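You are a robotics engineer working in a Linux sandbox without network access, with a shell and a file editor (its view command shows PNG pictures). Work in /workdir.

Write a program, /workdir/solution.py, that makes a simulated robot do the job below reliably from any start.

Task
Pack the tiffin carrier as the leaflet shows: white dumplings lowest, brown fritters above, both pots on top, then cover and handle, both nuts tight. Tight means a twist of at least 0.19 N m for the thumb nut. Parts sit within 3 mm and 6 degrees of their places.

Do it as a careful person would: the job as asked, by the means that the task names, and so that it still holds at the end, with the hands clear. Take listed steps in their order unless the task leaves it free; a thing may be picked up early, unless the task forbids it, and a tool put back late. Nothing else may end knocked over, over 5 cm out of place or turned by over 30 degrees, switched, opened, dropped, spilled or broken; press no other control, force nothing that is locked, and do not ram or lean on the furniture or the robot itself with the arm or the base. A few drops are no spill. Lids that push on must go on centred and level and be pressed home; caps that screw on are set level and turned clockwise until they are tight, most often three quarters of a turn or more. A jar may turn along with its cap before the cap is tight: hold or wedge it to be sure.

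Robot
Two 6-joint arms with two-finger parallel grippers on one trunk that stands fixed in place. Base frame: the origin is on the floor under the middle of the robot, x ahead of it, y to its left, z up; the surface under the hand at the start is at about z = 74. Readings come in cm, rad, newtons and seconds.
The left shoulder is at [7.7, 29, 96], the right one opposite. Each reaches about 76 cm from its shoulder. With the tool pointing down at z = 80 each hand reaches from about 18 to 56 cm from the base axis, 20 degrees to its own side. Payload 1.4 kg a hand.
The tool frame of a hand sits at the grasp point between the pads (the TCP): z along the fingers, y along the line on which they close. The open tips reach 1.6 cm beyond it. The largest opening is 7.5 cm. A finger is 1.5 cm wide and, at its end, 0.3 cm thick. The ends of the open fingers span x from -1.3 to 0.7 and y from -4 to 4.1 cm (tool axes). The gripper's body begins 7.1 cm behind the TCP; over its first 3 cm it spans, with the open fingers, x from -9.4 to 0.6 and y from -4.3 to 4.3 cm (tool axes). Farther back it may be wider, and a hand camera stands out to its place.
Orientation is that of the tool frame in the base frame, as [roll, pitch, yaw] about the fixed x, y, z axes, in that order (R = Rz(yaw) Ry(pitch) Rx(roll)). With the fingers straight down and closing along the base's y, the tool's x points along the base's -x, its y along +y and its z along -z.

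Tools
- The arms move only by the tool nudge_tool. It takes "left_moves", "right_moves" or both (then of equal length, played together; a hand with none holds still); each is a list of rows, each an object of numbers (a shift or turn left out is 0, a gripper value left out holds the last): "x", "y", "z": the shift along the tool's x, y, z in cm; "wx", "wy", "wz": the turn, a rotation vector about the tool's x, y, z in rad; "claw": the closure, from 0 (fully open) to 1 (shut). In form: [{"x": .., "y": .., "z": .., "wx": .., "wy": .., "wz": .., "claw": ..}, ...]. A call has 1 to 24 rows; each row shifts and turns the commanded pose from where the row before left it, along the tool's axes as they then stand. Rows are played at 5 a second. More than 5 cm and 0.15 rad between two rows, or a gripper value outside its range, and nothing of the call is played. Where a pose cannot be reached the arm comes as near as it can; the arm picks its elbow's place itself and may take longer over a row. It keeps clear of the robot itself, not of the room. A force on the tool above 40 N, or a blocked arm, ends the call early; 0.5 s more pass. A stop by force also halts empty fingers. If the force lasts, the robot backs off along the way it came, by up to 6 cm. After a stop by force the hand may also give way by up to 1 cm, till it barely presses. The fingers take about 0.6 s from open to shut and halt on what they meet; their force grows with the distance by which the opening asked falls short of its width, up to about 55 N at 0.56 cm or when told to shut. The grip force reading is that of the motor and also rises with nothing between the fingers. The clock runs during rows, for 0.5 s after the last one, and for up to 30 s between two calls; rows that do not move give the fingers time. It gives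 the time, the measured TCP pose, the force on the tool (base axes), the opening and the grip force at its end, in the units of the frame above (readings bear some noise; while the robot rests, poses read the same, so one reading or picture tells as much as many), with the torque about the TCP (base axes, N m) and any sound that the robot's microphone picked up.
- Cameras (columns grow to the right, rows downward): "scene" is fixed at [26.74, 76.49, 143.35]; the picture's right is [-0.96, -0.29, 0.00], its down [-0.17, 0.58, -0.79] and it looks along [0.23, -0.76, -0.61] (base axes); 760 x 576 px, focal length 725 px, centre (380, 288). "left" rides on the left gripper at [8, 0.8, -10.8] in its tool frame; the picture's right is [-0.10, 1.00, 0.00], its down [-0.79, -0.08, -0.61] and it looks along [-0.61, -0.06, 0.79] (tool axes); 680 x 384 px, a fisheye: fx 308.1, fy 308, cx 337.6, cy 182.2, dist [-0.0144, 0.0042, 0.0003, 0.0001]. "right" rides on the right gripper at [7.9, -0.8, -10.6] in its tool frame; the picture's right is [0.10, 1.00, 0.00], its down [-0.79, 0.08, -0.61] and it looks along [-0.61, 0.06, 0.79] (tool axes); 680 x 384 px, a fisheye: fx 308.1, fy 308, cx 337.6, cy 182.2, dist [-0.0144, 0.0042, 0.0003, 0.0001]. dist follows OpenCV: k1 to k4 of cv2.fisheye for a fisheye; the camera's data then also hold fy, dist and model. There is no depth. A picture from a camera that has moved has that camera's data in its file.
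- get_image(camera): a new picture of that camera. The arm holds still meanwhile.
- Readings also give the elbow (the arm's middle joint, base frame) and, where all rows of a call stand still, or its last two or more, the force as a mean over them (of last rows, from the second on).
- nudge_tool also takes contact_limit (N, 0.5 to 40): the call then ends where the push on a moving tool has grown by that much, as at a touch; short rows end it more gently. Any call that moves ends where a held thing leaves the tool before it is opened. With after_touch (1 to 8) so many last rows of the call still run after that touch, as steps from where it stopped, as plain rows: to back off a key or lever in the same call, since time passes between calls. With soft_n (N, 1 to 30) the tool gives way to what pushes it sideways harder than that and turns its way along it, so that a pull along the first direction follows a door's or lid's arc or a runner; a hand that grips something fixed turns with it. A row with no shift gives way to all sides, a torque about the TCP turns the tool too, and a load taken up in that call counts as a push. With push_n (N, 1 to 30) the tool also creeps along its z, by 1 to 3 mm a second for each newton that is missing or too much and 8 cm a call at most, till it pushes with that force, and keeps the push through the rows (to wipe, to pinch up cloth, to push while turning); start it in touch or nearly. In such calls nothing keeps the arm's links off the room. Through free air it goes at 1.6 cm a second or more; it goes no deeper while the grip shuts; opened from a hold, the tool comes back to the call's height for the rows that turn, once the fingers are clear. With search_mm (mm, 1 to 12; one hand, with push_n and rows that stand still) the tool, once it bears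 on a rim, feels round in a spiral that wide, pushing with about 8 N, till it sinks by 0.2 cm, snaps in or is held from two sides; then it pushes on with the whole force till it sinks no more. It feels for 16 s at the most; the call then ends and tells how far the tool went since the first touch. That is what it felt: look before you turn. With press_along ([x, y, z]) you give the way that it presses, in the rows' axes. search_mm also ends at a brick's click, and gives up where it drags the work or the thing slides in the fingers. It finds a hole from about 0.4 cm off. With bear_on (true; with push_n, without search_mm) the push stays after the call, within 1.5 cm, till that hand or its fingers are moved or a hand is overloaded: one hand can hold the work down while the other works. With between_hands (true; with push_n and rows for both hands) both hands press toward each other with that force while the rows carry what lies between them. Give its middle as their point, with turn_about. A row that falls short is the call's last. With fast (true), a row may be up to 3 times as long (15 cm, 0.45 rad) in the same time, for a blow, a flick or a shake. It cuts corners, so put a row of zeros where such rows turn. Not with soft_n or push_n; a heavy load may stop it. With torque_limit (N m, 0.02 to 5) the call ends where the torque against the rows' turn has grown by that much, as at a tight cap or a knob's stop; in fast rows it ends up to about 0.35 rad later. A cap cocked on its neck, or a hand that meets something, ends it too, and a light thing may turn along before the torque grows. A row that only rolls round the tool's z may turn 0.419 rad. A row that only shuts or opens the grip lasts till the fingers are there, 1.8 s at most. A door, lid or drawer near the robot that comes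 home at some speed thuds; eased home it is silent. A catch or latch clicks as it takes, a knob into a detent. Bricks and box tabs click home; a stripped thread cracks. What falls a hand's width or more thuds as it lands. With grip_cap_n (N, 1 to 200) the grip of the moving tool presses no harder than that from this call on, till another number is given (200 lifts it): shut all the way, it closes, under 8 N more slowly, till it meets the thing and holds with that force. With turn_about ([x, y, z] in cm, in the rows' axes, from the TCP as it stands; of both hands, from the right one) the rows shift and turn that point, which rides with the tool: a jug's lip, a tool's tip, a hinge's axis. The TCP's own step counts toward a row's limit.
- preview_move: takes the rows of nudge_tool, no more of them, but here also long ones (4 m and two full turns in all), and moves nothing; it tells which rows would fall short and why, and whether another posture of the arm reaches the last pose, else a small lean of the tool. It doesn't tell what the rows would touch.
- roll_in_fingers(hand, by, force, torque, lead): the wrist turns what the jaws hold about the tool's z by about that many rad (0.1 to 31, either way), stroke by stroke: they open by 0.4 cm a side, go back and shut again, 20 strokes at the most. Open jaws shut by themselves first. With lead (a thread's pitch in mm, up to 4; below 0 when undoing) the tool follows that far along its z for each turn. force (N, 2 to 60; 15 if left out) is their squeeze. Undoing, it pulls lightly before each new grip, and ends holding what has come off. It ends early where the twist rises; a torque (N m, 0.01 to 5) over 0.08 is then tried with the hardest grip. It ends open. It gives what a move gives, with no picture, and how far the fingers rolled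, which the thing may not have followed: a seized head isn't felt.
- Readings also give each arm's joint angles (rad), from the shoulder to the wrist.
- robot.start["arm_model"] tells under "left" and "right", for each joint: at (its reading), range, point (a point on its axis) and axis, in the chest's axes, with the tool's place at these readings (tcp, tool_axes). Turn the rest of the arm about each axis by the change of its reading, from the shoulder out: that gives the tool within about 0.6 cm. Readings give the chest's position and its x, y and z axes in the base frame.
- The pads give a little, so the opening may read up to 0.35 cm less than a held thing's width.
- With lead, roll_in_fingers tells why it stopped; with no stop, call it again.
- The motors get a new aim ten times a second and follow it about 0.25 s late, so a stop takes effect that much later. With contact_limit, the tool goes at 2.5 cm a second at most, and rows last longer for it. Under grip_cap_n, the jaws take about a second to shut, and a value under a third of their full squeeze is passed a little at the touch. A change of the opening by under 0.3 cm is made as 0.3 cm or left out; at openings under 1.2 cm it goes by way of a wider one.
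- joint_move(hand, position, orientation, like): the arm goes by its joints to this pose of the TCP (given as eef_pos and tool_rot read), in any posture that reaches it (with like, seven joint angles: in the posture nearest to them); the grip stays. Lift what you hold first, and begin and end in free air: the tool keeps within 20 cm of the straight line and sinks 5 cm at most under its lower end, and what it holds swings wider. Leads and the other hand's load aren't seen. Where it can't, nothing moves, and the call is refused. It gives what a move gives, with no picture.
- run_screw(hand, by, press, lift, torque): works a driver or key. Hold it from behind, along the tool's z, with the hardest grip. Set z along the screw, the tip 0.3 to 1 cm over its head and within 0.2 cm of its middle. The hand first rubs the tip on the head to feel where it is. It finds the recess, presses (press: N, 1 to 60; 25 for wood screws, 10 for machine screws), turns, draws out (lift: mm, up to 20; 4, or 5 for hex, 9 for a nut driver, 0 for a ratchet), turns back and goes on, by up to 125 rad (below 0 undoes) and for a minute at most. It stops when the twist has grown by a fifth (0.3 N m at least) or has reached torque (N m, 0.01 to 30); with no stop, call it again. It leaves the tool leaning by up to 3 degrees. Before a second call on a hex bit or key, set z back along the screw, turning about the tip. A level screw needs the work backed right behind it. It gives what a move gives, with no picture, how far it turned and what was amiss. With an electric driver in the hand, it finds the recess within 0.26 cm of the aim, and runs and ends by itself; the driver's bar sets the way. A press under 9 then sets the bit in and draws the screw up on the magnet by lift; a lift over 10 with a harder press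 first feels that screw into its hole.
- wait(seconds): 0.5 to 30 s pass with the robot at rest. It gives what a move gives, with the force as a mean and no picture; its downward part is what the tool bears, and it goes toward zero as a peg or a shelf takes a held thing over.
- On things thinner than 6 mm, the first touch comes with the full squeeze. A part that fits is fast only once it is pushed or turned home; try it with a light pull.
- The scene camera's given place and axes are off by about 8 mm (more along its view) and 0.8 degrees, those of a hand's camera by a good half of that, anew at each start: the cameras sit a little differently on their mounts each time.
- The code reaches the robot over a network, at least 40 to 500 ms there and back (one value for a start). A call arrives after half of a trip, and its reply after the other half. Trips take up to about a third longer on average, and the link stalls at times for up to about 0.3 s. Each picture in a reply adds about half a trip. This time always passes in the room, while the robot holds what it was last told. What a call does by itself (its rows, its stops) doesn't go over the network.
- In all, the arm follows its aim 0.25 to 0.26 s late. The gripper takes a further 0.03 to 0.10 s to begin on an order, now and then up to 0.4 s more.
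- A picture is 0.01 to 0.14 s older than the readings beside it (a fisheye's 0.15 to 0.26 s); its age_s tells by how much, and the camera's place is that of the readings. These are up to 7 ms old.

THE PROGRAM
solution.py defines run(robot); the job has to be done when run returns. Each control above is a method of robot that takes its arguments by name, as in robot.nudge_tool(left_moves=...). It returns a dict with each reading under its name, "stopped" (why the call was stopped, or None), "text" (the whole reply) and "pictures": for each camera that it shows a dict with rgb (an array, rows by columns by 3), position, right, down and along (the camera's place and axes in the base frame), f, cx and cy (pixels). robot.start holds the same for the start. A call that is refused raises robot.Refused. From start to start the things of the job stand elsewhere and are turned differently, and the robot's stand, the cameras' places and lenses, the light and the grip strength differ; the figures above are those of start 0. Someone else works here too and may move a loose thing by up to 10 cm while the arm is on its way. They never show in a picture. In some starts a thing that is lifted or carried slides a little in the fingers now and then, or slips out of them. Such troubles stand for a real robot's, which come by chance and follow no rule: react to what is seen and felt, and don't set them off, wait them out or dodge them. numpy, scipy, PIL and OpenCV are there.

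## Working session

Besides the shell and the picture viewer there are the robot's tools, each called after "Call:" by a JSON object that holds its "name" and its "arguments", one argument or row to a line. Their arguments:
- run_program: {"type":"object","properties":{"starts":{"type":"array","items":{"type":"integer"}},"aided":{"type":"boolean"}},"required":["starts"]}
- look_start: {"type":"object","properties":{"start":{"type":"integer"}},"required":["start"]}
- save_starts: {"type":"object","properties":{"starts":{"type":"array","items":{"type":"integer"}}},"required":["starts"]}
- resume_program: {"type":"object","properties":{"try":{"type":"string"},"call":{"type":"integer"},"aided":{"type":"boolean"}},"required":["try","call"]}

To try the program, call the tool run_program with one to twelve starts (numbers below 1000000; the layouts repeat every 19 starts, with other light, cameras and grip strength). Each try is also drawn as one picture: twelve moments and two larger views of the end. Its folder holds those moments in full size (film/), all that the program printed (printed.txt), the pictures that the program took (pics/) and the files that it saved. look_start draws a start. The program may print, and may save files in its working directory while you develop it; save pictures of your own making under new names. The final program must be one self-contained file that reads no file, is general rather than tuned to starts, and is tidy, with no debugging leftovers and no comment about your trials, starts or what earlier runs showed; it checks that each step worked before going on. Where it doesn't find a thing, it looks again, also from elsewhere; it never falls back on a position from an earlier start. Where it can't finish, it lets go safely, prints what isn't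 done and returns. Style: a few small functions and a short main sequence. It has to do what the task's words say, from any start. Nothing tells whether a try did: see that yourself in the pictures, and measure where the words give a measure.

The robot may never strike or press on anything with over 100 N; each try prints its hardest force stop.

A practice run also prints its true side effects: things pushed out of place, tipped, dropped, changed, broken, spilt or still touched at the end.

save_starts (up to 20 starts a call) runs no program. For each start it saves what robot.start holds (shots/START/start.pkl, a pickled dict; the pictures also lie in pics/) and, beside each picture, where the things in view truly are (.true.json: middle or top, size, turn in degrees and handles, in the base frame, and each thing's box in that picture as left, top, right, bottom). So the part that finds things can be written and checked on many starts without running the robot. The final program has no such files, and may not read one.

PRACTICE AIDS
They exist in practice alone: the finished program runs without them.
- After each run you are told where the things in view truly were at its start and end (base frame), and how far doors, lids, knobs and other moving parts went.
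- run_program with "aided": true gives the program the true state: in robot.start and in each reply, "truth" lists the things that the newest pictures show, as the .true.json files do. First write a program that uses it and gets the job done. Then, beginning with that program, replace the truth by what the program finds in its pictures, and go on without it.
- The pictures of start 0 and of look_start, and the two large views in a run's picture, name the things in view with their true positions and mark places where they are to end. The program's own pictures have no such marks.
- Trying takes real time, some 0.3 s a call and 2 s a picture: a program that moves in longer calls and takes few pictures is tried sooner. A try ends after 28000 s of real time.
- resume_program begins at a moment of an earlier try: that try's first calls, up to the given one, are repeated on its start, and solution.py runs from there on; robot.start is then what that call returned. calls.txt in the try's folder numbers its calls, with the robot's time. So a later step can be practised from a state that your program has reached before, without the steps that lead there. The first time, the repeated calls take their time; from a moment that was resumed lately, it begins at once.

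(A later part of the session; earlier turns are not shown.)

Call:
{"name": "run_program", "arguments": {
  "starts": [0,1,2,3,5,6,8,9,10,11,12,16],
  "aided": true
}}

```text
start 0: the program ran to its end; ended at 1373 s after 822 calls; force stops 0; side effects: none; picture: runs/048_start0/film.png
truly, at the start (base frame, cm): tiffin carrier middle [65.3, -10.2, 82.5], turned -83.0 degrees; four-well tier middle [70.2, 28.3, 77.4], turned -128.0 degrees; rice dumpling middle [50.7, 2.0, 76.4], turned 171.0 degrees; rice dumpling middle [48.7, -6.4, 76.4], turned -90.0 degrees; rice dumpling middle [51.7, -13.1, 76.4], turned 3.0 degrees; rice dumpling middle [48.7, -19.2, 76.4], turned -90.0 degrees; four-well tier middle [46.2, 24.5, 77.5], turned -86.0 degrees; unniyappam fritter middle [39.7, 1.5, 76.4], turned 55.0 degrees; unniyappam fritter middle [42.3, -6.4, 76.4], turned -90.0 degrees; unniyappam fritter middle [42.3, -12.8, 76.4], turned -90.0 degrees; unniyappam fritter middle [39.7, -18.2, 76.4], turned 85.0 degrees; two-well tier middle [67.1, -50.5, 77.5], turned -131.0 degrees; chutney pot middle [68.8, 9.4, 77.0], turned -74.0 degrees; chutney pot middle [58.3, 5.4, 76.5], turned -28.0 degrees; carrier cover middle [42.8, -45.3, 76.4], turned 105.0 degrees; carrying handle middle [60.1, -30.3, 78.0], turned 0.0 degrees
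truly, at the end (base frame, cm): tiffin carrier middle [65.3, -10.2, 82.5], turned -83.0 degrees; four-well tier middle [70.2, 28.3, 77.4], turned -128.0 degrees; rice dumpling middle [50.7, 2.0, 76.4], turned 171.0 degrees; rice dumpling middle [48.7, -6.4, 76.4], turned -90.0 degrees; rice dumpling middle [51.7, -13.1, 76.4], turned 3.0 degrees; rice dumpling middle [48.7, -19.2, 76.4], turned -90.0 degrees; four-well tier middle [43.0, 24.3, 77.5], turned -89.0 degrees; unniyappam fritter middle [39.7, 1.5, 76.4], turned 55.0 degrees; unniyappam fritter middle [42.3, -6.4, 76.4], turned -90.0 degrees; unniyappam fritter middle [42.3, -12.8, 76.4], turned -90.0 degrees; unniyappam fritter middle [39.7, -18.2, 76.4], turned 85.0 degrees; two-well tier middle [67.1, -50.5, 77.5], turned -131.0 degrees; chutney pot middle [68.8, 9.4, 77.0], turned -74.0 degrees; chutney pot middle [58.3, 5.4, 76.5], turned -28.0 degrees; carrier cover middle [42.8, -45.3, 76.4], turned 105.0 degrees; carrying handle middle [60.1, -30.3, 78.0], turned 0.0 degrees
8 troubles; Not done: the lowest tier, the dumplings, the middle tier, the fritters, the top tier, the pots, the cover, the handle, the first nut, the second nut,

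start 1: the program ran to its end; ended at 512 s after 310 calls; force stops 0; side effects: none; picture: runs/048_start1/film.png
truly, at the start (base frame, cm): tiffin carrier middle [63.5, -18.2, 82.5], turned -73.0 degrees; four-well tier middle [65.8, 28.8, 77.5], turned 106.0 degrees; rice dumpling middle [49.0, -4.5, 76.4], turned -93.0 degrees; rice dumpling middle [48.7, -10.9, 76.4], turned -93.0 degrees; rice dumpling middle [48.3, -17.3, 76.4], turned -93.0 degrees; rice dumpling middle [46.9, -24.7, 76.4], turned 148.0 degrees; four-well tier middle [44.5, 30.4, 77.5], turned 99.0 degrees; unniyappam fritter middle [40.4, -4.8, 76.4], turned 90.0 degrees; unniyappam fritter middle [42.3, -10.6, 76.4], turned -93.0 degrees; unniyappam fritter middle [41.9, -17.0, 76.4], turned -93.0 degrees; unniyappam fritter middle [41.6, -23.4, 76.4], turned -93.0 degrees; two-well tier middle [66.8, -52.1, 77.5], turned -170.0 degrees; chutney pot middle [70.8, 13.1, 77.0], turned 98.0 degrees; chutney pot middle [62.9, 10.0, 77.0], turned -26.0 degrees; carrier cover middle [42.4, -58.9, 76.4], turned -4.0 degrees; carrying handle middle [51.9, -34.6, 78.0], turned -4.0 degrees
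truly, at the end (base frame, cm): tiffin carrier middle [63.5, -18.2, 82.5], turned -73.0 degrees; four-well tier middle [65.8, 28.8, 77.5], turned 106.0 degrees; rice dumpling middle [49.0, -4.5, 76.4], turned -93.0 degrees; rice dumpling middle [48.7, -10.9, 76.4], turned -93.0 degrees; rice dumpling middle [48.3, -17.3, 76.4], turned -93.0 degrees; rice dumpling middle [46.9, -24.7, 76.4], turned 148.0 degrees; four-well tier middle [63.4, -18.2, 77.1], turned -73.0 degrees; unniyappam fritter middle [40.4, -4.8, 76.4], turned 90.0 degrees; unniyappam fritter middle [42.3, -10.6, 76.4], turned -93.0 degrees; unniyappam fritter middle [41.9, -17.0, 76.4], turned -93.0 degrees; unniyappam fritter middle [41.6, -23.4, 76.4], turned -93.0 degrees; two-well tier middle [66.8, -52.1, 77.5], turned -170.0 degrees; chutney pot middle [70.8, 13.1, 77.0], turned 98.0 degrees; chutney pot middle [62.9, 10.0, 77.0], turned -26.0 degrees; carrier cover middle [42.4, -58.9, 76.4], turned -4.0 degrees; carrying handle middle [51.9, -34.6, 78.0], turned -4.0 degrees
2 troubles; ValueError: min() iterable argument is empty

start 2: the program ran to its end; ended at 1844 s after 1056 calls; force stops 0; side effects: none; picture: runs/048_start2/film.png
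truly, at the start (base frame, cm): tiffin carrier middle [51.5, 3.7, 82.5], turned -89.0 degrees; four-well tier middle [55.8, 38.1, 77.5], turned -16.0 degrees; rice dumpling middle [38.4, 10.7, 76.4], turned 112.0 degrees; rice dumpling middle [39.2, 5.2, 76.4], turned 174.0 degrees; rice dumpling middle [36.5, -0.7, 76.4], turned 146.0 degrees; rice dumpling middle [37.0, -7.6, 76.4], turned 95.0 degrees; four-well tier middle [35.6, 35.6, 77.5], turned -92.0 degrees; unniyappam fritter middle [29.0, 6.7, 76.4], turned 84.0 degrees; unniyappam fritter middle [31.0, 1.7, 76.4], turned -89.0 degrees; unniyappam fritter middle [29.3, -4.0, 76.4], turned 35.0 degrees; unniyappam fritter middle [31.3, -11.1, 76.4], turned -89.0 degrees; two-well tier middle [59.5, -42.1, 77.5], turned -122.0 degrees; chutney pot middle [55.5, 24.6, 77.0], turned 7.0 degrees; chutney pot middle [45.4, 20.1, 77.0], turned -92.0 degrees; carrier cover middle [32.5, -41.0, 76.4], turned 141.0 degrees; carrying handle middle [46.9, -18.5, 78.0], turned -27.0 degrees
truly, at the end (base frame, cm): tiffin carrier middle [51.6, 3.6, 82.5], turned -87.0 degrees; four-well tier middle [55.8, 38.1, 77.5], turned -16.0 degrees; rice dumpling middle [54.3, 1.2, 76.8], turned 88.0 degrees; rice dumpling middle [48.9, 5.8, 76.8], turned 165.0 degrees; rice dumpling middle [53.9, 6.3, 76.8], turned 132.0 degrees; rice dumpling middle [49.4, 1.1, 76.8], turned 85.0 degrees; four-well tier middle [51.6, 3.6, 77.1], turned 93.0 degrees; unniyappam fritter middle [29.0, 6.7, 76.4], turned 84.0 degrees; unniyappam fritter middle [31.0, 1.7, 76.4], turned -89.0 degrees; unniyappam fritter middle [29.3, -4.0, 76.4], turned 35.0 degrees; unniyappam fritter middle [31.3, -11.1, 76.4], turned -89.0 degrees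; two-well tier middle [59.5, -42.1, 77.5], turned -122.0 degrees; chutney pot middle [55.5, 24.6, 77.0], turned 7.0 degrees; chutney pot middle [45.4, 20.1, 77.0], turned -92.0 degrees; carrier cover middle [32.5, -41.0, 76.4], turned 141.0 degrees; carrying handle middle [46.9, -18.5, 78.0], turned -27.0 degrees
11 troubles; Not done: the middle tier, the fritters, the top tier, the pots, the cover, the handle, the first nut, the second nut, tightening the nuts.

start 3: the program ran to its end; ended at 2247 s after 1662 calls; force stops 0; side effects: none; picture: runs/048_start3/film.png
truly, at the start (base frame, cm): tiffin carrier middle [51.1, -13.9, 82.5], turned -92.0 degrees; four-well tier middle [53.1, 23.3, 77.5], turned -50.0 degrees; rice dumpling middle [31.9, 1.3, 75.7], turned 169.0 degrees; rice dumpling middle [31.8, -11.1, 76.4], turned -104.0 degrees; rice dumpling middle [33.7, -17.7, 76.4], turned -90.0 degrees; rice dumpling middle [32.1, -26.4, 76.4], turned 148.0 degrees; four-well tier middle [28.0, 27.8, 77.5], turned -147.0 degrees; unniyappam fritter middle [26.0, -3.1, 76.4], turned -63.0 degrees; unniyappam fritter middle [24.3, -11.1, 76.4], turned -54.0 degrees; unniyappam fritter middle [25.2, -20.4, 76.4], turned -144.0 degrees; unniyappam fritter middle [24.8, -30.5, 75.6], turned -20.0 degrees; two-well tier middle [47.3, -51.5, 77.5], turned -92.0 degrees; chutney pot middle [35.0, 12.2, 77.0], turned -73.0 degrees; chutney pot middle [38.9, 4.1, 77.0], turned 168.0 degrees; carrier cover middle [31.0, -50.9, 76.4], turned -92.0 degrees; carrying handle middle [44.7, -36.2, 78.0], turned -2.0 degrees
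truly, at the end (base frame, cm): tiffin carrier middle [51.1, -13.9, 82.5], turned -91.0 degrees; four-well tier middle [51.1, -13.9, 81.7], turned -91.0 degrees; four-well tier middle [51.1, -13.9, 77.1], turned 89.0 degrees; two-well tier middle [51.1, -13.9, 86.3], turned -91.0 degrees; carrier cover middle [51.1, -14.0, 89.8], turned -91.0 degrees; carrying handle middle [51.3, -13.9, 92.2], turned 89.0 degrees; thumb nut middle [50.7, -7.0, 91.0], turned -92.0 degrees; thumb nut middle [50.9, -22.3, 91.3], turned 171.0 degrees; handle board middle [39.3, -47.2, 74.6], turned -92.0 degrees; tier board middle [38.0, 17.6, 74.6], turned -89.0 degrees; snack board middle [30.5, -14.5, 74.4], turned -90.0 degrees
9 troubles; Not done: the second nut, tightening the nuts.

start 5: the program ran to its end; ended at 2200 s after 1369 calls; force stops 0; side effects: none; picture: runs/048_start5/film.png
truly, at the start (base frame, cm): tiffin carrier middle [57.0, -10.7, 82.5], turned -90.0 degrees; four-well tier middle [63.5, 33.5, 77.5], turned 127.0 degrees; rice dumpling middle [45.0, 1.9, 76.4], turned -159.0 degrees; rice dumpling middle [44.2, -7.5, 76.4], turned -100.0 degrees; rice dumpling middle [42.8, -12.5, 76.4], turned -90.0 degrees; rice dumpling middle [42.8, -18.9, 76.4], turned -90.0 degrees; four-well tier middle [35.6, 32.1, 77.5], turned -67.0 degrees; unniyappam fritter middle [35.5, 1.1, 76.4], turned -85.0 degrees; unniyappam fritter middle [36.4, -6.2, 76.4], turned -90.0 degrees; unniyappam fritter middle [36.4, -12.6, 76.4], turned -90.0 degrees; unniyappam fritter middle [36.4, -19.0, 76.4], turned -90.0 degrees; two-well tier middle [61.3, -42.6, 77.5], turned -86.0 degrees; chutney pot middle [66.4, 10.5, 76.7], turned -164.0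 degrees; chutney pot middle [46.1, 14.4, 77.0], turned -170.0 degrees; carrier cover middle [38.4, -44.6, 76.4], turned -145.0 degrees; carrying handle middle [55.6, -26.9, 78.0], turned -163.0 degrees
truly, at the end (base frame, cm): tiffin carrier middle [57.0, -10.7, 82.5], turned -89.0 degrees; four-well tier middle [57.1, -10.7, 81.7], turned 91.0 degrees; four-well tier middle [57.0, -10.7, 77.1], turned -89.0 degrees; two-well tier middle [57.0, -10.6, 86.3], turned -90.0 degrees; carrier cover middle [57.0, -10.7, 89.8], turned -90.0 degrees; carrying handle middle [55.6, -26.9, 78.0], turned -163.0 degrees; thumb nut middle [57.9, 11.7, 76.0], turned 83.0 degrees; thumb nut middle [37.5, 8.5, 76.0], turned 22.0 degrees; snack board middle [39.6, -9.3, 74.4], turned -90.0 degrees; carrier leaflet middle [80.4, -11.0, 87.3], turned -90.0 degrees; handle board middle [50.2, -39.5, 74.6], turned -90.0 degrees; tier board middle [49.5, 22.6, 74.6], turned -88.0 degrees
8 troubles; ValueError: min() iterable argument is empty

start 6: the program ran to its end; ended at 1599 s after 1168 calls; force stops 0; side effects: none; picture: runs/048_start6/film.png
truly, at the start (base frame, cm): tiffin carrier middle [65.0, -6.9, 82.5], turned -84.0 degrees; four-well tier middle [68.6, 31.1, 77.5], turned -118.0 degrees; rice dumpling middle [52.1, 4.5, 76.4], turned 78.0 degrees; rice dumpling middle [52.1, -1.8, 76.4], turned -111.0 degrees; rice dumpling middle [50.2, -10.8, 76.4], turned -94.0 degrees; rice dumpling middle [50.4, -18.0, 76.4], turned -94.0 degrees; four-well tier middle [42.2, 33.1, 77.5], turned -99.0 degrees; unniyappam fritter middle [45.5, 1.6, 76.4], turned -94.0 degrees; unniyappam fritter middle [45.0, -4.8, 76.4], turned -94.0 degrees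; unniyappam fritter middle [44.6, -11.1, 76.4], turned -94.0 degrees; unniyappam fritter middle [44.1, -17.5, 76.4], turned -94.0 degrees; two-well tier middle [66.1, -51.3, 77.5], turned -6.0 degrees; chutney pot middle [70.9, 15.2, 77.0], turned 178.0 degrees; chutney pot middle [60.3, 12.0, 77.0], turned -116.0 degrees; carrier cover middle [44.3, -51.6, 76.4], turned 163.0 degrees; carrying handle middle [55.5, -31.4, 78.0], turned 155.0 degrees
truly, at the end (base frame, cm): tiffin carrier middle [65.0, -6.9, 82.5], turned -84.0 degrees; four-well tier middle [64.9, -6.9, 81.7], turned 96.0 degrees; four-well tier middle [64.9, -6.9, 77.1], turned 96.0 degrees; two-well tier middle [65.0, -6.8, 86.3], turned 96.0 degrees; carrier cover middle [65.0, -6.8, 89.8], turned -84.0 degrees; carrying handle middle [64.9, -7.0, 92.2], turned -84.0 degrees; thumb nut middle [52.1, 17.5, 76.0], turned 125.0 degrees; thumb nut middle [45.0, 7.4, 75.2], turned 153.0 degrees; snack board middle [48.0, -8.1, 74.4], turned -94.0 degrees; carrier leaflet middle [86.3, -13.8, 87.3], turned -94.0 degrees; tier board middle [56.0, 24.5, 74.6], turned -83.0 degrees; handle board middle [55.6, -43.7, 74.6], turned -98.0 degrees
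4 troubles; ValueError: min() iterable argument is empty

start 8: the program ran to its end; ended at 1720 s after 1122 calls; force stops 0; side effects: none; picture: runs/048_start8/film.png
truly, at the start (base frame, cm): tiffin carrier middle [66.6, -10.8, 82.5], turned -87.0 degrees; four-well tier middle [73.8, 24.1, 77.4], turned 68.0 degrees; rice dumpling middle [52.4, -2.2, 76.4], turned -159.0 degrees; rice dumpling middle [53.1, -11.9, 76.4], turned -88.0 degrees; rice dumpling middle [53.4, -18.3, 76.4], turned -88.0 degrees; rice dumpling middle [53.7, -24.7, 76.4], turned -88.0 degrees; four-well tier middle [45.6, 29.9, 77.5], turned -101.0 degrees; unniyappam fritter middle [46.4, -5.7, 76.4], turned -88.0 degrees; unniyappam fritter middle [46.7, -12.1, 76.4], turned -88.0 degrees; unniyappam fritter middle [44.3, -20.1, 76.4], turned -173.0 degrees; unniyappam fritter middle [46.0, -27.7, 76.4], turned -134.0 degrees; two-well tier middle [71.1, -55.0, 77.5], turned 22.0 degrees; chutney pot middle [72.3, 7.5, 77.0], turned 80.0 degrees; chutney pot middle [52.4, 13.6, 77.0], turned 37.0 degrees; carrier cover middle [50.4, -52.3, 76.4], turned -86.0 degrees; carrying handle middle [50.9, -37.9, 78.0], turned -178.0 degrees
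truly, at the end (base frame, cm): tiffin carrier middle [66.5, -10.8, 82.5], turned -86.0 degrees; four-well tier middle [73.8, 24.1, 77.4], turned 68.0 degrees; rice dumpling middle [69.1, -13.2, 76.8], turned 164.0 degrees; rice dumpling middle [68.6, -8.1, 76.8], turned -76.0 degrees; rice dumpling middle [64.2, -13.4, 76.8], turned -48.0 degrees; rice dumpling middle [63.8, -8.5, 76.8], turned -44.0 degrees; four-well tier middle [66.4, -10.8, 77.1], turned 94.0 degrees; unniyappam fritter middle [46.4, -5.7, 76.4], turned -88.0 degrees; unniyappam fritter middle [46.7, -12.1, 76.4], turned -88.0 degrees; unniyappam fritter middle [44.3, -20.1, 76.4], turned -173.0 degrees; unniyappam fritter middle [46.0, -27.7, 76.4], turned -134.0 degrees; two-well tier middle [71.1, -55.0, 77.5], turned 22.0 degrees; chutney pot middle [72.3, 7.5, 77.0], turned 80.0 degrees; chutney pot middle [52.4, 13.6, 77.0], turned 37.0 degrees; carrier cover middle [50.4, -52.3, 76.4], turned -86.0 degrees; carrying handle middle [50.9, -37.9, 78.0], turned -178.0 degrees
11 troubles; Not done: the middle tier, the fritters, the top tier, the pots, the cover, the handle, the first nut, the second nut, tightening the nuts.

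start 9: the program ran to its end; ended at 2549 s after 1599 calls; force stops 0; side effects: none; picture: runs/048_start9/film.png
truly, at the start (base frame, cm): tiffin carrier middle [58.5, -13.5, 82.5], turned -100.0 degrees; four-well tier middle [63.7, 33.1, 77.5], turned -111.0 degrees; rice dumpling middle [43.7, 7.0, 75.7], turned 92.0 degrees; rice dumpling middle [43.6, -5.6, 76.4], turned -119.0 degrees; rice dumpling middle [42.4, -12.7, 76.4], turned -19.0 degrees; rice dumpling middle [45.0, -20.9, 76.4], turned -140.0 degrees; four-well tier middle [40.9, 27.1, 77.5], turned -88.0 degrees; unniyappam fritter middle [35.8, -0.1, 76.4], turned -168.0 degrees; unniyappam fritter middle [34.8, -5.9, 76.4], turned -178.0 degrees; unniyappam fritter middle [36.5, -15.1, 76.4], turned -89.0 degrees; unniyappam fritter middle [36.6, -21.5, 76.4], turned -89.0 degrees; two-well tier middle [59.7, -46.5, 77.5], turned 66.0 degrees; chutney pot middle [64.9, 12.8, 77.0], turned 108.0 degrees; chutney pot middle [52.7, 14.4, 77.0], turned -100.0 degrees; carrier cover middle [36.6, -52.5, 76.4], turned -87.0 degrees; carrying handle middle [56.1, -28.9, 78.0], turned -1.0 degrees
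truly, at the end (base frame, cm): tiffin carrier middle [58.5, -13.5, 82.5], turned -101.0 degrees; four-well tier middle [58.5, -13.4, 81.7], turned 79.0 degrees; four-well tier middle [58.6, -13.5, 77.1], turned -101.0 degrees; two-well tier middle [58.5, -13.5, 86.3], turned 79.0 degrees; carrier cover middle [58.6, -13.4, 89.8], turned -101.0 degrees; carrying handle middle [58.6, -13.5, 92.2], turned 78.0 degrees; thumb nut middle [60.1, -5.2, 90.7], turned -73.0 degrees; thumb nut middle [56.9, -21.7, 90.9], turned -101.0 degrees; handle board middle [47.7, -42.6, 74.6], turned -89.0 degrees; tier board middle [49.2, 23.4, 74.6], turned -88.0 degrees; snack board middle [39.6, -11.7, 74.4], turned -89.0 degrees
3 troubles; The carrier is packed.

start 10: the program ran to its end; ended at 1320 s after 933 calls; force stops 0; side effects: none; picture: runs/048_start10/film.png
truly, at the start (base frame, cm): tiffin carrier middle [61.5, -9.4, 82.5], turned -95.0 degrees; four-well tier middle [68.9, 32.7, 77.5], turned -86.0 degrees; rice dumpling middle [47.7, 0.9, 76.4], turned 94.0 degrees; rice dumpling middle [48.9, -6.7, 76.4], turned -90.0 degrees; rice dumpling middle [48.9, -13.1, 76.4], turned -90.0 degrees; rice dumpling middle [48.9, -19.5, 76.4], turned -90.0 degrees; four-well tier middle [47.8, 31.7, 77.5], turned 75.0 degrees; unniyappam fritter middle [42.5, -0.3, 76.4], turned -90.0 degrees; unniyappam fritter middle [40.1, -7.4, 76.4], turned -108.0 degrees; unniyappam fritter middle [42.5, -13.1, 76.4], turned -90.0 degrees; unniyappam fritter middle [42.5, -19.5, 76.4], turned -90.0 degrees; two-well tier middle [70.8, -47.8, 77.4], turned 114.0 degrees; chutney pot middle [66.6, 9.5, 77.0], turned 150.0 degrees; chutney pot middle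 [58.3, 9.7, 77.0], turned 34.0 degrees; carrier cover middle [42.3, -53.4, 76.4], turned 88.0 degrees; carrying handle middle [59.0, -32.4, 78.0], turned 2.0 degrees
truly, at the end (base frame, cm): tiffin carrier middle [61.4, -9.5, 82.5], turned -95.0 degrees; four-well tier middle [61.3, -9.4, 81.7], turned 86.0 degrees; four-well tier middle [61.3, -9.4, 77.1], turned -95.0 degrees; two-well tier middle [61.3, -9.5, 86.3], turned 86.0 degrees; chutney pot middle [66.6, 9.5, 77.0], turned 150.0 degrees; chutney pot middle [58.3, 9.7, 77.0], turned 34.0 degrees; carrier cover middle [42.3, -53.4, 76.4], turned 88.0 degrees; carrying handle middle [59.0, -32.4, 78.0], turned 2.0 degrees; thumb nut middle [47.8, 13.9, 76.0], turned -10.0 degrees; thumb nut middle [43.0, 15.4, 76.0], turned 16.0 degrees; snack board middle [45.7, -9.8, 74.4], turned -90.0 degrees; carrier leaflet middle [86.5, -8.2, 87.3], turned -92.0 degrees; tier board middle [55.3, 23.8, 74.6], turned -93.0 degrees; handle board middle [54.4, -43.7, 74.6], turned -88.0 degrees
3 troubles; ValueError: min() iterable argument is empty

start 11: the program ran to its end; ended at 553 s after 322 calls; force stops 0; side effects: none; picture: runs/048_start11/film.png
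truly, at the start (base frame, cm): tiffin carrier middle [65.3, -15.4, 82.5], turned -89.0 degrees; four-well tier middle [69.0, 29.7, 77.5], turned -177.0 degrees; rice dumpling middle [48.5, -3.9, 76.4], turned -83.0 degrees; rice dumpling middle [51.8, -9.8, 76.4], turned -50.0 degrees; rice dumpling middle [49.9, -16.6, 76.4], turned -83.0 degrees; rice dumpling middle [50.6, -23.0, 76.4], turned -83.0 degrees; four-well tier middle [46.4, 29.3, 77.5], turned 105.0 degrees; unniyappam fritter middle [42.1, -4.6, 76.4], turned -83.0 degrees; unniyappam fritter middle [43.0, -12.0, 76.4], turned -3.0 degrees; unniyappam fritter middle [43.6, -17.3, 76.4], turned -83.0 degrees; unniyappam fritter middle [43.6, -26.4, 76.4], turned 76.0 degrees; two-well tier middle [70.9, -48.9, 77.4], turned -150.0 degrees; chutney pot middle [62.6, 12.1, 77.0], turned 154.0 degrees; chutney pot middle [52.5, 6.1, 77.0], turned -59.0 degrees; carrier cover middle [43.6, -57.9, 76.4], turned -111.0 degrees; carrying handle middle [58.1, -35.2, 78.0], turned 6.0 degrees
truly, at the end (base frame, cm): tiffin carrier middle [65.2, -15.4, 82.5], turned -89.0 degrees; four-well tier middle [69.0, 29.7, 77.5], turned -177.0 degrees; rice dumpling middle [48.5, -3.9, 76.4], turned -83.0 degrees; rice dumpling middle [51.8, -9.8, 76.4], turned -50.0 degrees; rice dumpling middle [49.9, -16.6, 76.4], turned -83.0 degrees; rice dumpling middle [50.6, -23.0, 76.4], turned -83.0 degrees; four-well tier middle [65.2, -15.4, 77.1], turned -89.0 degrees; unniyappam fritter middle [42.1, -4.6, 76.4], turned -83.0 degrees; unniyappam fritter middle [43.0, -12.0, 76.4], turned -3.0 degrees; unniyappam fritter middle [43.6, -17.3, 76.4], turned -83.0 degrees; unniyappam fritter middle [43.6, -26.4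, 76.4], turned 76.0 degrees; two-well tier middle [70.9, -48.9, 77.4], turned -150.0 degrees; chutney pot middle [62.6, 12.1, 77.0], turned 154.0 degrees; chutney pot middle [52.5, 6.1, 77.0], turned -59.0 degrees; carrier cover middle [43.6, -57.9, 76.4], turned -111.0 degrees; carrying handle middle [58.1, -35.2, 78.0], turned 6.0 degrees
2 troubles; ValueError: min() iterable argument is empty

start 12: the program ran to its end; ended at 1584 s after 846 calls; force stops 0; side effects: none; picture: runs/048_start12/film.png
truly, at the start (base frame, cm): tiffin carrier middle [65.0, -13.0, 82.5], turned -87.0 degrees; four-well tier middle [70.5, 24.6, 77.5], turned 169.0 degrees; rice dumpling middle [49.2, -6.2, 76.4], turned -85.0 degrees; rice dumpling middle [49.8, -12.6, 76.4], turned -85.0 degrees; rice dumpling middle [50.4, -18.9, 76.4], turned -85.0 degrees; rice dumpling middle [50.9, -25.3, 76.4], turned -85.0 degrees; four-well tier middle [42.7, 26.7, 77.5], turned -129.0 degrees; unniyappam fritter middle [39.6, 3.1, 75.6], turned 125.0 degrees; unniyappam fritter middle [43.4, -13.1, 76.4], turned -85.0 degrees; unniyappam fritter middle [44.0, -19.5, 76.4], turned -85.0 degrees; unniyappam fritter middle [37.0, -27.6, 75.7], turned 23.0 degrees; two-well tier middle [70.8, -52.3, 77.5], turned 43.0 degrees; chutney pot middle [64.1, 6.8, 77.0], turned 123.0 degrees; chutney pot middle [56.5, 8.6, 77.0], turned -92.0 degrees; carrier cover middle [43.6, -53.9, 76.4], turned 35.0 degrees; carrying handle middle [54.7, -35.3, 78.0], turned 174.0 degrees
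truly, at the end (base frame, cm): tiffin carrier middle [64.9, -13.1, 82.5], turned -87.0 degrees; four-well tier middle [70.5, 24.6, 77.5], turned 169.0 degrees; rice dumpling middle [67.3, -15.6, 76.8], turned -107.0 degrees; rice dumpling middle [67.0, -10.6, 76.8], turned -72.0 degrees; rice dumpling middle [62.4, -15.6, 76.8], turned -51.0 degrees; rice dumpling middle [62.1, -10.9, 76.8], turned -37.0 degrees; four-well tier middle [64.8, -13.1, 77.1], turned 93.0 degrees; unniyappam fritter middle [39.6, 3.1, 75.6], turned 125.0 degrees; unniyappam fritter middle [43.4, -13.1, 76.4], turned -85.0 degrees; unniyappam fritter middle [44.0, -19.5, 76.4], turned -85.0 degrees; unniyappam fritter middle [37.0, -27.6, 75.7], turned 23.0 degrees; two-well tier middle [70.8, -52.3, 77.5], turned 43.0 degrees; chutney pot middle [64.1, 6.8, 77.0], turned 123.0 degrees; chutney pot middle [56.5, 8.6, 77.0], turned -92.0 degrees; carrier cover middle [43.6, -53.9, 76.4], turned 35.0 degrees; carrying handle middle [54.7, -35.3, 78.0], turned 174.0 degrees
9 troubles; Not done: the middle tier, the fritters, the top tier, the pots, the cover, the handle, the first nut, the second nut, tightening the nuts.

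start 16: the program ran to its end; ended at 1537 s after 948 calls; force stops 0; side effects: none; picture: runs/048_start16/film.png
truly, at the start (base frame, cm): tiffin carrier middle [57.4, -8.2, 82.5], turned -85.0 degrees; four-well tier middle [63.4, 22.7, 77.5], turned 177.0 degrees; rice dumpling middle [41.7, 1.2, 76.4], turned 96.0 degrees; rice dumpling middle [43.0, -5.1, 76.4], turned -90.0 degrees; rice dumpling middle [42.6, -9.9, 76.4], turned -4.0 degrees; rice dumpling middle [53.1, -20.2, 75.7], turned -75.0 degrees; four-well tier middle [44.1, 25.7, 77.5], turned -89.0 degrees; unniyappam fritter middle [36.6, 1.3, 76.4], turned -90.0 degrees; unniyappam fritter middle [35.7, -7.5, 76.4], turned 151.0 degrees; unniyappam fritter middle [35.4, -13.8, 76.4], turned 102.0 degrees; unniyappam fritter middle [33.7, -19.9, 76.4], turned -104.0 degrees; two-well tier middle [61.6, -50.8, 77.5], turned 128.0 degrees; chutney pot middle [60.8, 8.5, 77.0], turned 78.0 degrees; chutney pot middle [43.1, 9.3, 77.0], turned 97.0 degrees; carrier cover middle [41.9, -47.2, 76.4], turned -87.0 degrees; carrying handle middle [54.3, -31.3, 78.0], turned 3.0 degrees
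truly, at the end (base frame, cm): tiffin carrier middle [56.7, -7.8, 82.5], turned -86.0 degrees; four-well tier middle [63.4, 22.7, 77.5], turned 177.0 degrees; rice dumpling middle [58.8, -5.0, 76.8], turned 125.0 degrees; rice dumpling middle [54.4, -10.2, 76.8], turned -110.0 degrees; rice dumpling middle [54.3, -5.6, 76.8], turned -68.0 degrees; rice dumpling middle [59.2, -9.9, 76.9], turned -108.0 degrees; four-well tier middle [56.7, -7.7, 77.1], turned -86.0 degrees; unniyappam fritter middle [36.6, 1.3, 76.4], turned -90.0 degrees; unniyappam fritter middle [35.7, -7.5, 76.4], turned 151.0 degrees; unniyappam fritter middle [35.4, -13.8, 76.4], turned 102.0 degrees; unniyappam fritter middle [33.7, -19.9, 76.4], turned -104.0 degrees; two-well tier middle [61.6, -50.8, 77.5], turned 128.0 degrees; chutney pot middle [60.8, 8.5, 77.0], turned 78.0 degrees; chutney pot middle [43.1, 9.3, 77.0], turned 97.0 degrees; carrier cover middle [41.9, -47.2, 76.4], turned -87.0 degrees; carrying handle middle [54.3, -31.3, 78.0], turned 3.0 degrees
9 troubles; Not done: the middle tier, the fritters, the top tier, the pots, the cover, the handle, the first nut, the second nut, tightening the nuts.
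```

```bash
cd /workdir; cat > tmp/tr.sh <<'E'
#!/bin/bash
# troubles of a batch
cd /workdir; for d in runs/$1_*; do echo "## $d: $(grep '==== step' $d/out.txt | tail -1)"; grep -B1 '^Trouble' $d/out.txt | grep -v '^--' | paste - - | sed 's/Trouble with//; s/stopped in row [0-9]* //; s/; the comm.*//; s/   from //; s/\t/ /' | awk '{c=$3; $2="";$3=""; k=$0; if(k==p){printf ",%s",c}else{printf "%s  %s @%s",(NR>1?"\n":""),k,c}; p=k} END{print ""}' | cut -c1-190; grep -A30 Traceback $d/out.txt | grep "File" | tail -4 | sed 's/.*line/   TB line/' | tr '\n' ' '; done
E
bash tmp/tr.sh 048
```

```text
## runs/048_start0: ==== step 1 done, call 105 t 177.5 cpu 48 wall 351
  stack/bring/pick/travel/go/play/send   the lowest tier: the right arm fell short. @134,236,332,422
  stack/thread   the lowest tier: the four-well tier has turned in the fingers. @518,611,702
  stack/bring/pick/travel/go/play/send   the lowest tier: the right arm fell short. @802
## runs/048_start1: ==== step 1 done, call 114 t 186.6 cpu 38 wall 286
  stack   the lowest tier: the four-well tier does not sit right. @190
  stack/nearest_loose   the lowest tier: a four-well tier was not found. @253
   TB line 2033, in persist    TB line 2108, in act    TB line 1706, in stack    TB line 1684, in seated ## runs/048_start10: ==== step 5 done, call 787 t 1116.9 cpu 139 wall 1276
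  fill/bring/pick/line/play/send   the dumplings: (right hand): the held thing left the tool @202
  fill/bring/pick/line/play/send   the fritters: (right hand): the held thing left the tool @636
  stack   the top tier: the two-well tier does not sit right. @870
   TB line 2033, in persist    TB line 2108, in act    TB line 1706, in stack    TB line 1684, in seated ## runs/048_start11: ==== step 1 done, call 115 t 197.2 cpu 43 wall 314
  stack   the lowest tier: the four-well tier does not sit right. @198
  stack/nearest_loose   the lowest tier: a four-well tier was not found. @259
   TB line 2033, in persist    TB line 2108, in act    TB line 1706, in stack    TB line 1684, in seated ## runs/048_start12: ==== step 3 done, call 409 t 688.5 cpu 96 wall 864
  stack   the lowest tier: the four-well tier does not sit right. @188
  stack/nearest_loose   the middle tier: a four-well tier was not found. @413,479,539,591,654,715,778,834
## runs/048_start16: ==== step 3 done, call 503 t 739.2 cpu 102 wall 951
  stack   the lowest tier: the four-well tier does not sit right. @170
  stack/nearest_loose   the middle tier: a four-well tier was not found. @507,574,637,693,756,820,882,938
## runs/048_start2: ==== step 3 done, call 583 t 963.0 cpu 181 wall 1180
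  stack   the lowest tier: the four-well tier does not sit right. @170
  fill/bring/pick/shut/send   the dumplings: (right hand): the held thing left the tool @251
  fill/bring/pick/line/play/send   the dumplings: (right hand): the held thing left the tool @361
  stack/nearest_loose   the middle tier: a four-well tier was not found. @592,662,725,785,853,915,984,1046
## runs/048_start3: ==== step 10 done, call 942 t 1309.0 cpu 125 wall 1328
  fill/bring/pick/line/play/send   the fritters: (right hand): the held thing left the tool @415
  place_nut/check_nuts   the second nut: a nut is not on its rod. @1027
  place_nut/nearest_loose   the second nut: a nut was not found. @1089,1149
  place_nut/bring   the second nut: the nut could not be taken. @1398
  place_nut/nearest_loose   the second nut: a nut was not found. @1462,1526,1585
  place_nut/bring/examine   the second nut: the nut is not where it was. @1652
## runs/048_start5: ==== step 7 done, call 1255 t 2032.7 cpu 309 wall 2044
  stack/bring/pick/travel/go/play/send   the lowest tier: the right arm fell short. @141
  stack/bring/pick/confirm/examine   the lowest tier: the four-well tier is not where it was. @229
  stack/thread   the lowest tier: the four-well tier has turned in the fingers. @306,394
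  fill/bring/pick/shut/send   the dumplings: (right hand): the held thing left the tool @539
  stack/thread   the middle tier: the four-well tier has turned in the fingers. @772,865
  stack   the cover: the cover does not sit right. @1306
   TB line 2033, in persist    TB line 2108, in act    TB line 1706, in stack    TB line 1684, in seated ## runs/048_start6: ==== step 8 done, call 1057 t 1447.9 cpu 139 wall 1435
  stack/bring/pick/line/play/send   the top tier: (right hand): the held thing left the tool @616
  fill/bring/shift/set_down/travel/go/play/send   the pots: (left hand): the held thing left the tool @788
  stack/thread   the cover: the cover has turned in the fingers. @930
  stack   the handle: the handle does not sit right. @1107
   TB line 2033, in persist    TB line 2108, in act    TB line 1706, in stack    TB line 1684, in seated ## runs/048_start8: ==== step 3 done, call 666 t 934.6 cpu 153 wall 984
  stack   the lowest tier: the four-well tier does not sit right. @196
  fill/bring/pick/line/play/send   the dumplings: (right hand): the held thing left the tool @388,552
  stack/nearest_loose   the middle tier: a four-well tier was not found. @671,736,799,861,924,988,1051,1111
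## runs/048_start9: ==== step 12 done, call 1588 t 2534.7 cpu 215 wall 2709
  fill/bring/pick/line/play/send   the dumplings: (right hand): the held thing left the tool @179,301,387
```

```bash
cd /workdir; cat > tmp/sh.sh <<'E'
#!/bin/bash
# sh.sh run_start from to [keep-regex]: log lines between two calls
awk -v a=$2 -v b=$3 '/^snap /{n=$2} /^   TEXT /{n=$2} /^   stroke /{n=$2} /^====/{n=$6} / call [0-9]+$/{n=$NF} n>=a&&n<=b' /workdir/runs/${1/_/_start}/out.txt | grep -v "^   seen" | python3 -c "
import sys,re
k='${4:-.}'
for l in sys.stdin:
    if l.startswith('snap'): l=' '.join(w for w in l.split() if not re.match(r'.{4,6}\[',w) or re.match(k,w))
    print(re.sub(r' +',' ',l.rstrip())[:200])"
E
bash tmp/sh.sh 048_1 175 260 'four|tiff'; echo; bash tmp/sh.sh 048_12 180 260 'four|tiff'; echo;  bash tmp/sh.sh 048_10 860 940 'two|tiff'; echo; bash tmp/sh.sh 048_5 1300 1400 'carr|tiff';echo; bash tmp/sh.sh 048_6 1100 1200 'carr|tiff'
```

```text
snap 190 292.8 face_carrier r [ 57.8 -20. 93.3] 1.4
 rods by [-0.15 0.06 -0. -0. 0.01 0.06] 0.94 140 -73.0
 seated? four-well tier [ 0.04 -0.12 -0.05 -0.41 -0.15 0.24] 0.84
 stack by [ 0.02 -0.02 -0.11 -0.01 -0. 0.32] 0.88 -72.7
 from stack call 190
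Trouble with the lowest tier: the four-well tier does not sit right.
snap 253 404.4 face_carrier r [ 57.6 -20.2 93.7] 7.49
 rods by [-0.06 0.29 -0. -0. -0.01 0.01] 0.89 140 -72.7
 seated? four-well tier [ 0.02 -0.11 -0.05 -0.24 -0.2 -0.27] 0.84
 stack by [ 0. -0.03 -0.1 -0.01 -0.02 -0.12] 0.86 -72.8
 from stack/nearest_loose call 253
Trouble with the lowest tier: a four-well tier was not found.

snap 188 341.0 face_carrier r [ 60.1 -13.1 93.8] 1.43
 rods by [-0.06 -0.02 -0. -0. -0. 0.04] 0.9 140 -86.9
 seated? four-well tier [ 0.02 -0.02 -0.09 -0.18 -0.16 0.04] 0.9
 stack by [ 0.01 -0. -0.1 -0.01 -0.01 0.17] 0.9 -86.7
 from stack call 188
Trouble with the lowest tier: the four-well tier does not sit right.
snap 253 473.5 face_carrier r [ 60. -13.1 93.8] 7.5
 rods by [-0.06 0.05 -0. -0.01 -0. 0.04] 0.94 140 -86.6
 seated? four-well tier [-0.01 -0.04 -0.07 -0.31 -0.03 -0.08] 0.92
 stack by [-0.01 -0.01 -0.09 -0.01 -0. -0.07] 0.91 -86.6
==== step 2 done, call 254 t 476.0 cpu 91 wall 704
 wells [3.49 0.99 1.56 0.99]
 fill [] 0
 bring dumpling [ 51.6 -24.82 74.63] right 3.9 [4 7] [inf inf] [0.2 3.5] meet inf
snap 260 484.9 pick r [ 49.8 -25.4 82.7] 4.99
 refit dumpling [ 51.34 -24.93 74.81] by [-0.26 -0.12 0.18 0. -0. 0. ] 1.0

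snap 870 1225.6 face_carrier r [55.8 -9.4 95.5] 1.37 two-er[61.3,-9.5,86.3]y86t0
 rods by [-0.13 -0.02 0. -0. -0. 0.03] 0.83 110 -94.3
 seated? two-well tier [ 0.03 -0.04 0.12 0.12 -0.13 -0.05] 0.84
 stack by [ 0.02 -0.03 0.1 0.02 0.01 0.18] 0.83 -94.1
 from stack call 870
Trouble with the top tier: the two-well tier does not sit right.
snap 933 1319.9 face_carrier r [55.6 -9.2 95.2] 7.51 two-er[61.3,-9.5,86.3]y86t0
 rods by [-0.09 0.06 0. -0. 0.01 -0.01] 0.84 112 -94.5
 seated? two-well tier [ 0.04 -0.03 0.13 0.2 -0.1 0.09] 0.86
Traceback (most recent call last):
 File "solution.py", line 2120, in run
 SC.append(sc); Scene=lambda r:sc; _run(spy)
 ~~~~^^^^^
 File "solution.py", line 2048, in run
 while steps and persist(scene, *steps[0]):
 ~~~~~~~^^^^^^^^^^^^^^^^^^
 File "solution.py", line 2110, in persist
 return _persist(scene,name,act,*d)
 File "solution.py", line 2033, in persist
 action(scene, *details)
 ~~~~~~^^^^^^^^^^^^^^^^^
 File "solution.py", line 2108, in act
 try: action(*a)
 ~~~~~~^^^^
 File "solution.py", line 1706, in stack
 if not seated(scene, kind, seat):
 ~~~~~~^^^^^^^^^^^^^^^^^^^
 File "solution.py", line 1684, in seated
 scene.things.remove(min(scene.on(None, kind)[::-1], key=lambda t: norm(t.middle - part.middle) > 8))
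 ~~~^^^^^^^^^^^^^^^^^^^^^^^^^^^^^^^^^^^^^^^^^^^^^^^^^^^^^^^^^^^^^^^^^^^^^^^^^^^^
ValueError: min() iterable argument is empty

snap 1306 2101.7 face_carrier r [ 50.7 -11.3 96.4] 2.89 carrer[57.0,-10.7,89.8]y-90t0
 rods by [ 0.05 0.02 0. -0. 0. -0.05] 0.88 85 -90.1
 seated? cover [ 0.01 -0.05 -0.11 -0.25 -0.08 -0.28] 0.82
 stack by [ 0. -0.02 -0.13 -0. 0.01 -0.03] 0.82 -90.1
 from stack call 1306
Trouble with the cover: the cover does not sit right.
snap 1369 2199.8 face_carrier r [ 50.6 -11.4 96.7] 7.49 carrer[57.0,-10.7,89.8]y-90t0
 rods by [ 0.01 0.07 0. -0. -0. -0.03] 0.87 82 -90.2
 seated? cover [ 0.02 -0.03 -0.1 -0.06 -0.09 -0.16] 0.82
Traceback (most recent call last):
 File "solution.py", line 2120, in run
 SC.append(sc); Scene=lambda r:sc; _run(spy)
 ~~~~^^^^^
 File "solution.py", line 2048, in run
 while steps and persist(scene, *steps[0]):
 ~~~~~~~^^^^^^^^^^^^^^^^^^
 File "solution.py", line 2110, in persist
 return _persist(scene,name,act,*d)
 File "solution.py", line 2033, in persist
 action(scene, *details)
 ~~~~~~^^^^^^^^^^^^^^^^^
 File "solution.py", line 2108, in act
 try: action(*a)
 ~~~~~~^^^^
 File "solution.py", line 1706, in stack
 if not seated(scene, kind, seat):
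 ~~~~~~^^^^^^^^^^^^^^^^^^^
 File "solution.py", line 1684, in seated
 scene.things.remove(min(scene.on(None, kind)[::-1], key=lambda t: norm(t.middle - part.middle) > 8))
 ~~~^^^^^^^^^^^^^^^^^^^^^^^^^^^^^^^^^^^^^^^^^^^^^^^^^^^^^^^^^^^^^^^^^^^^^^^^^^^^
ValueError: min() iterable argument is empty

snap 1107 1515.2 face_carrier r [55.3 -8.8 97. ] 2.27 carrle[64.9,-7.0,92.2]y-84t0
 rods by [-0.08 -0.03 0. -0. 0.01 -0. ] 0.82 92 -84.9
 seated? handle [ 0.13 -0.06 0.16 -0.13 -0.01 0.37] 0.8
 stack by [ 0.09 -0.03 0.15 0. 0.05 0.66] 0.78 -84.2
 from stack call 1107
Trouble with the handle: the handle does not sit right.
snap 1168 1598.9 face_carrier r [55.1 -9. 97. ] 7.49
 rods by [-0.06 0.28 0. -0. 0.01 -0.05] 0.82 92 -84.5
 seated? handle [ 0.1 -0.1 0.18 -0.65 -0.08 -0.12] 0.8
Traceback (most recent call last):
 File "solution.py", line 2120, in run
 SC.append(sc); Scene=lambda r:sc; _run(spy)
 ~~~~^^^^^
 File "solution.py", line 2048, in run
 while steps and persist(scene, *steps[0]):
 ~~~~~~~^^^^^^^^^^^^^^^^^^
 File "solution.py", line 2110, in persist
 return _persist(scene,name,act,*d)
 File "solution.py", line 2033, in persist
 action(scene, *details)
 ~~~~~~^^^^^^^^^^^^^^^^^
 File "solution.py", line 2108, in act
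 try: action(*a)
 ~~~~~~^^^^
 File "solution.py", line 1706, in stack
 if not seated(scene, kind, seat):
 ~~~~~~^^^^^^^^^^^^^^^^^^^
 File "solution.py", line 1684, in seated
 scene.things.remove(min(scene.on(None, kind)[::-1], key=lambda t: norm(t.middle - part.middle) > 8))
 ~~~^^^^^^^^^^^^^^^^^^^^^^^^^^^^^^^^^^^^^^^^^^^^^^^^^^^^^^^^^^^^^^^^^^^^^^^^^^^^
ValueError: min() iterable argument is empty
```

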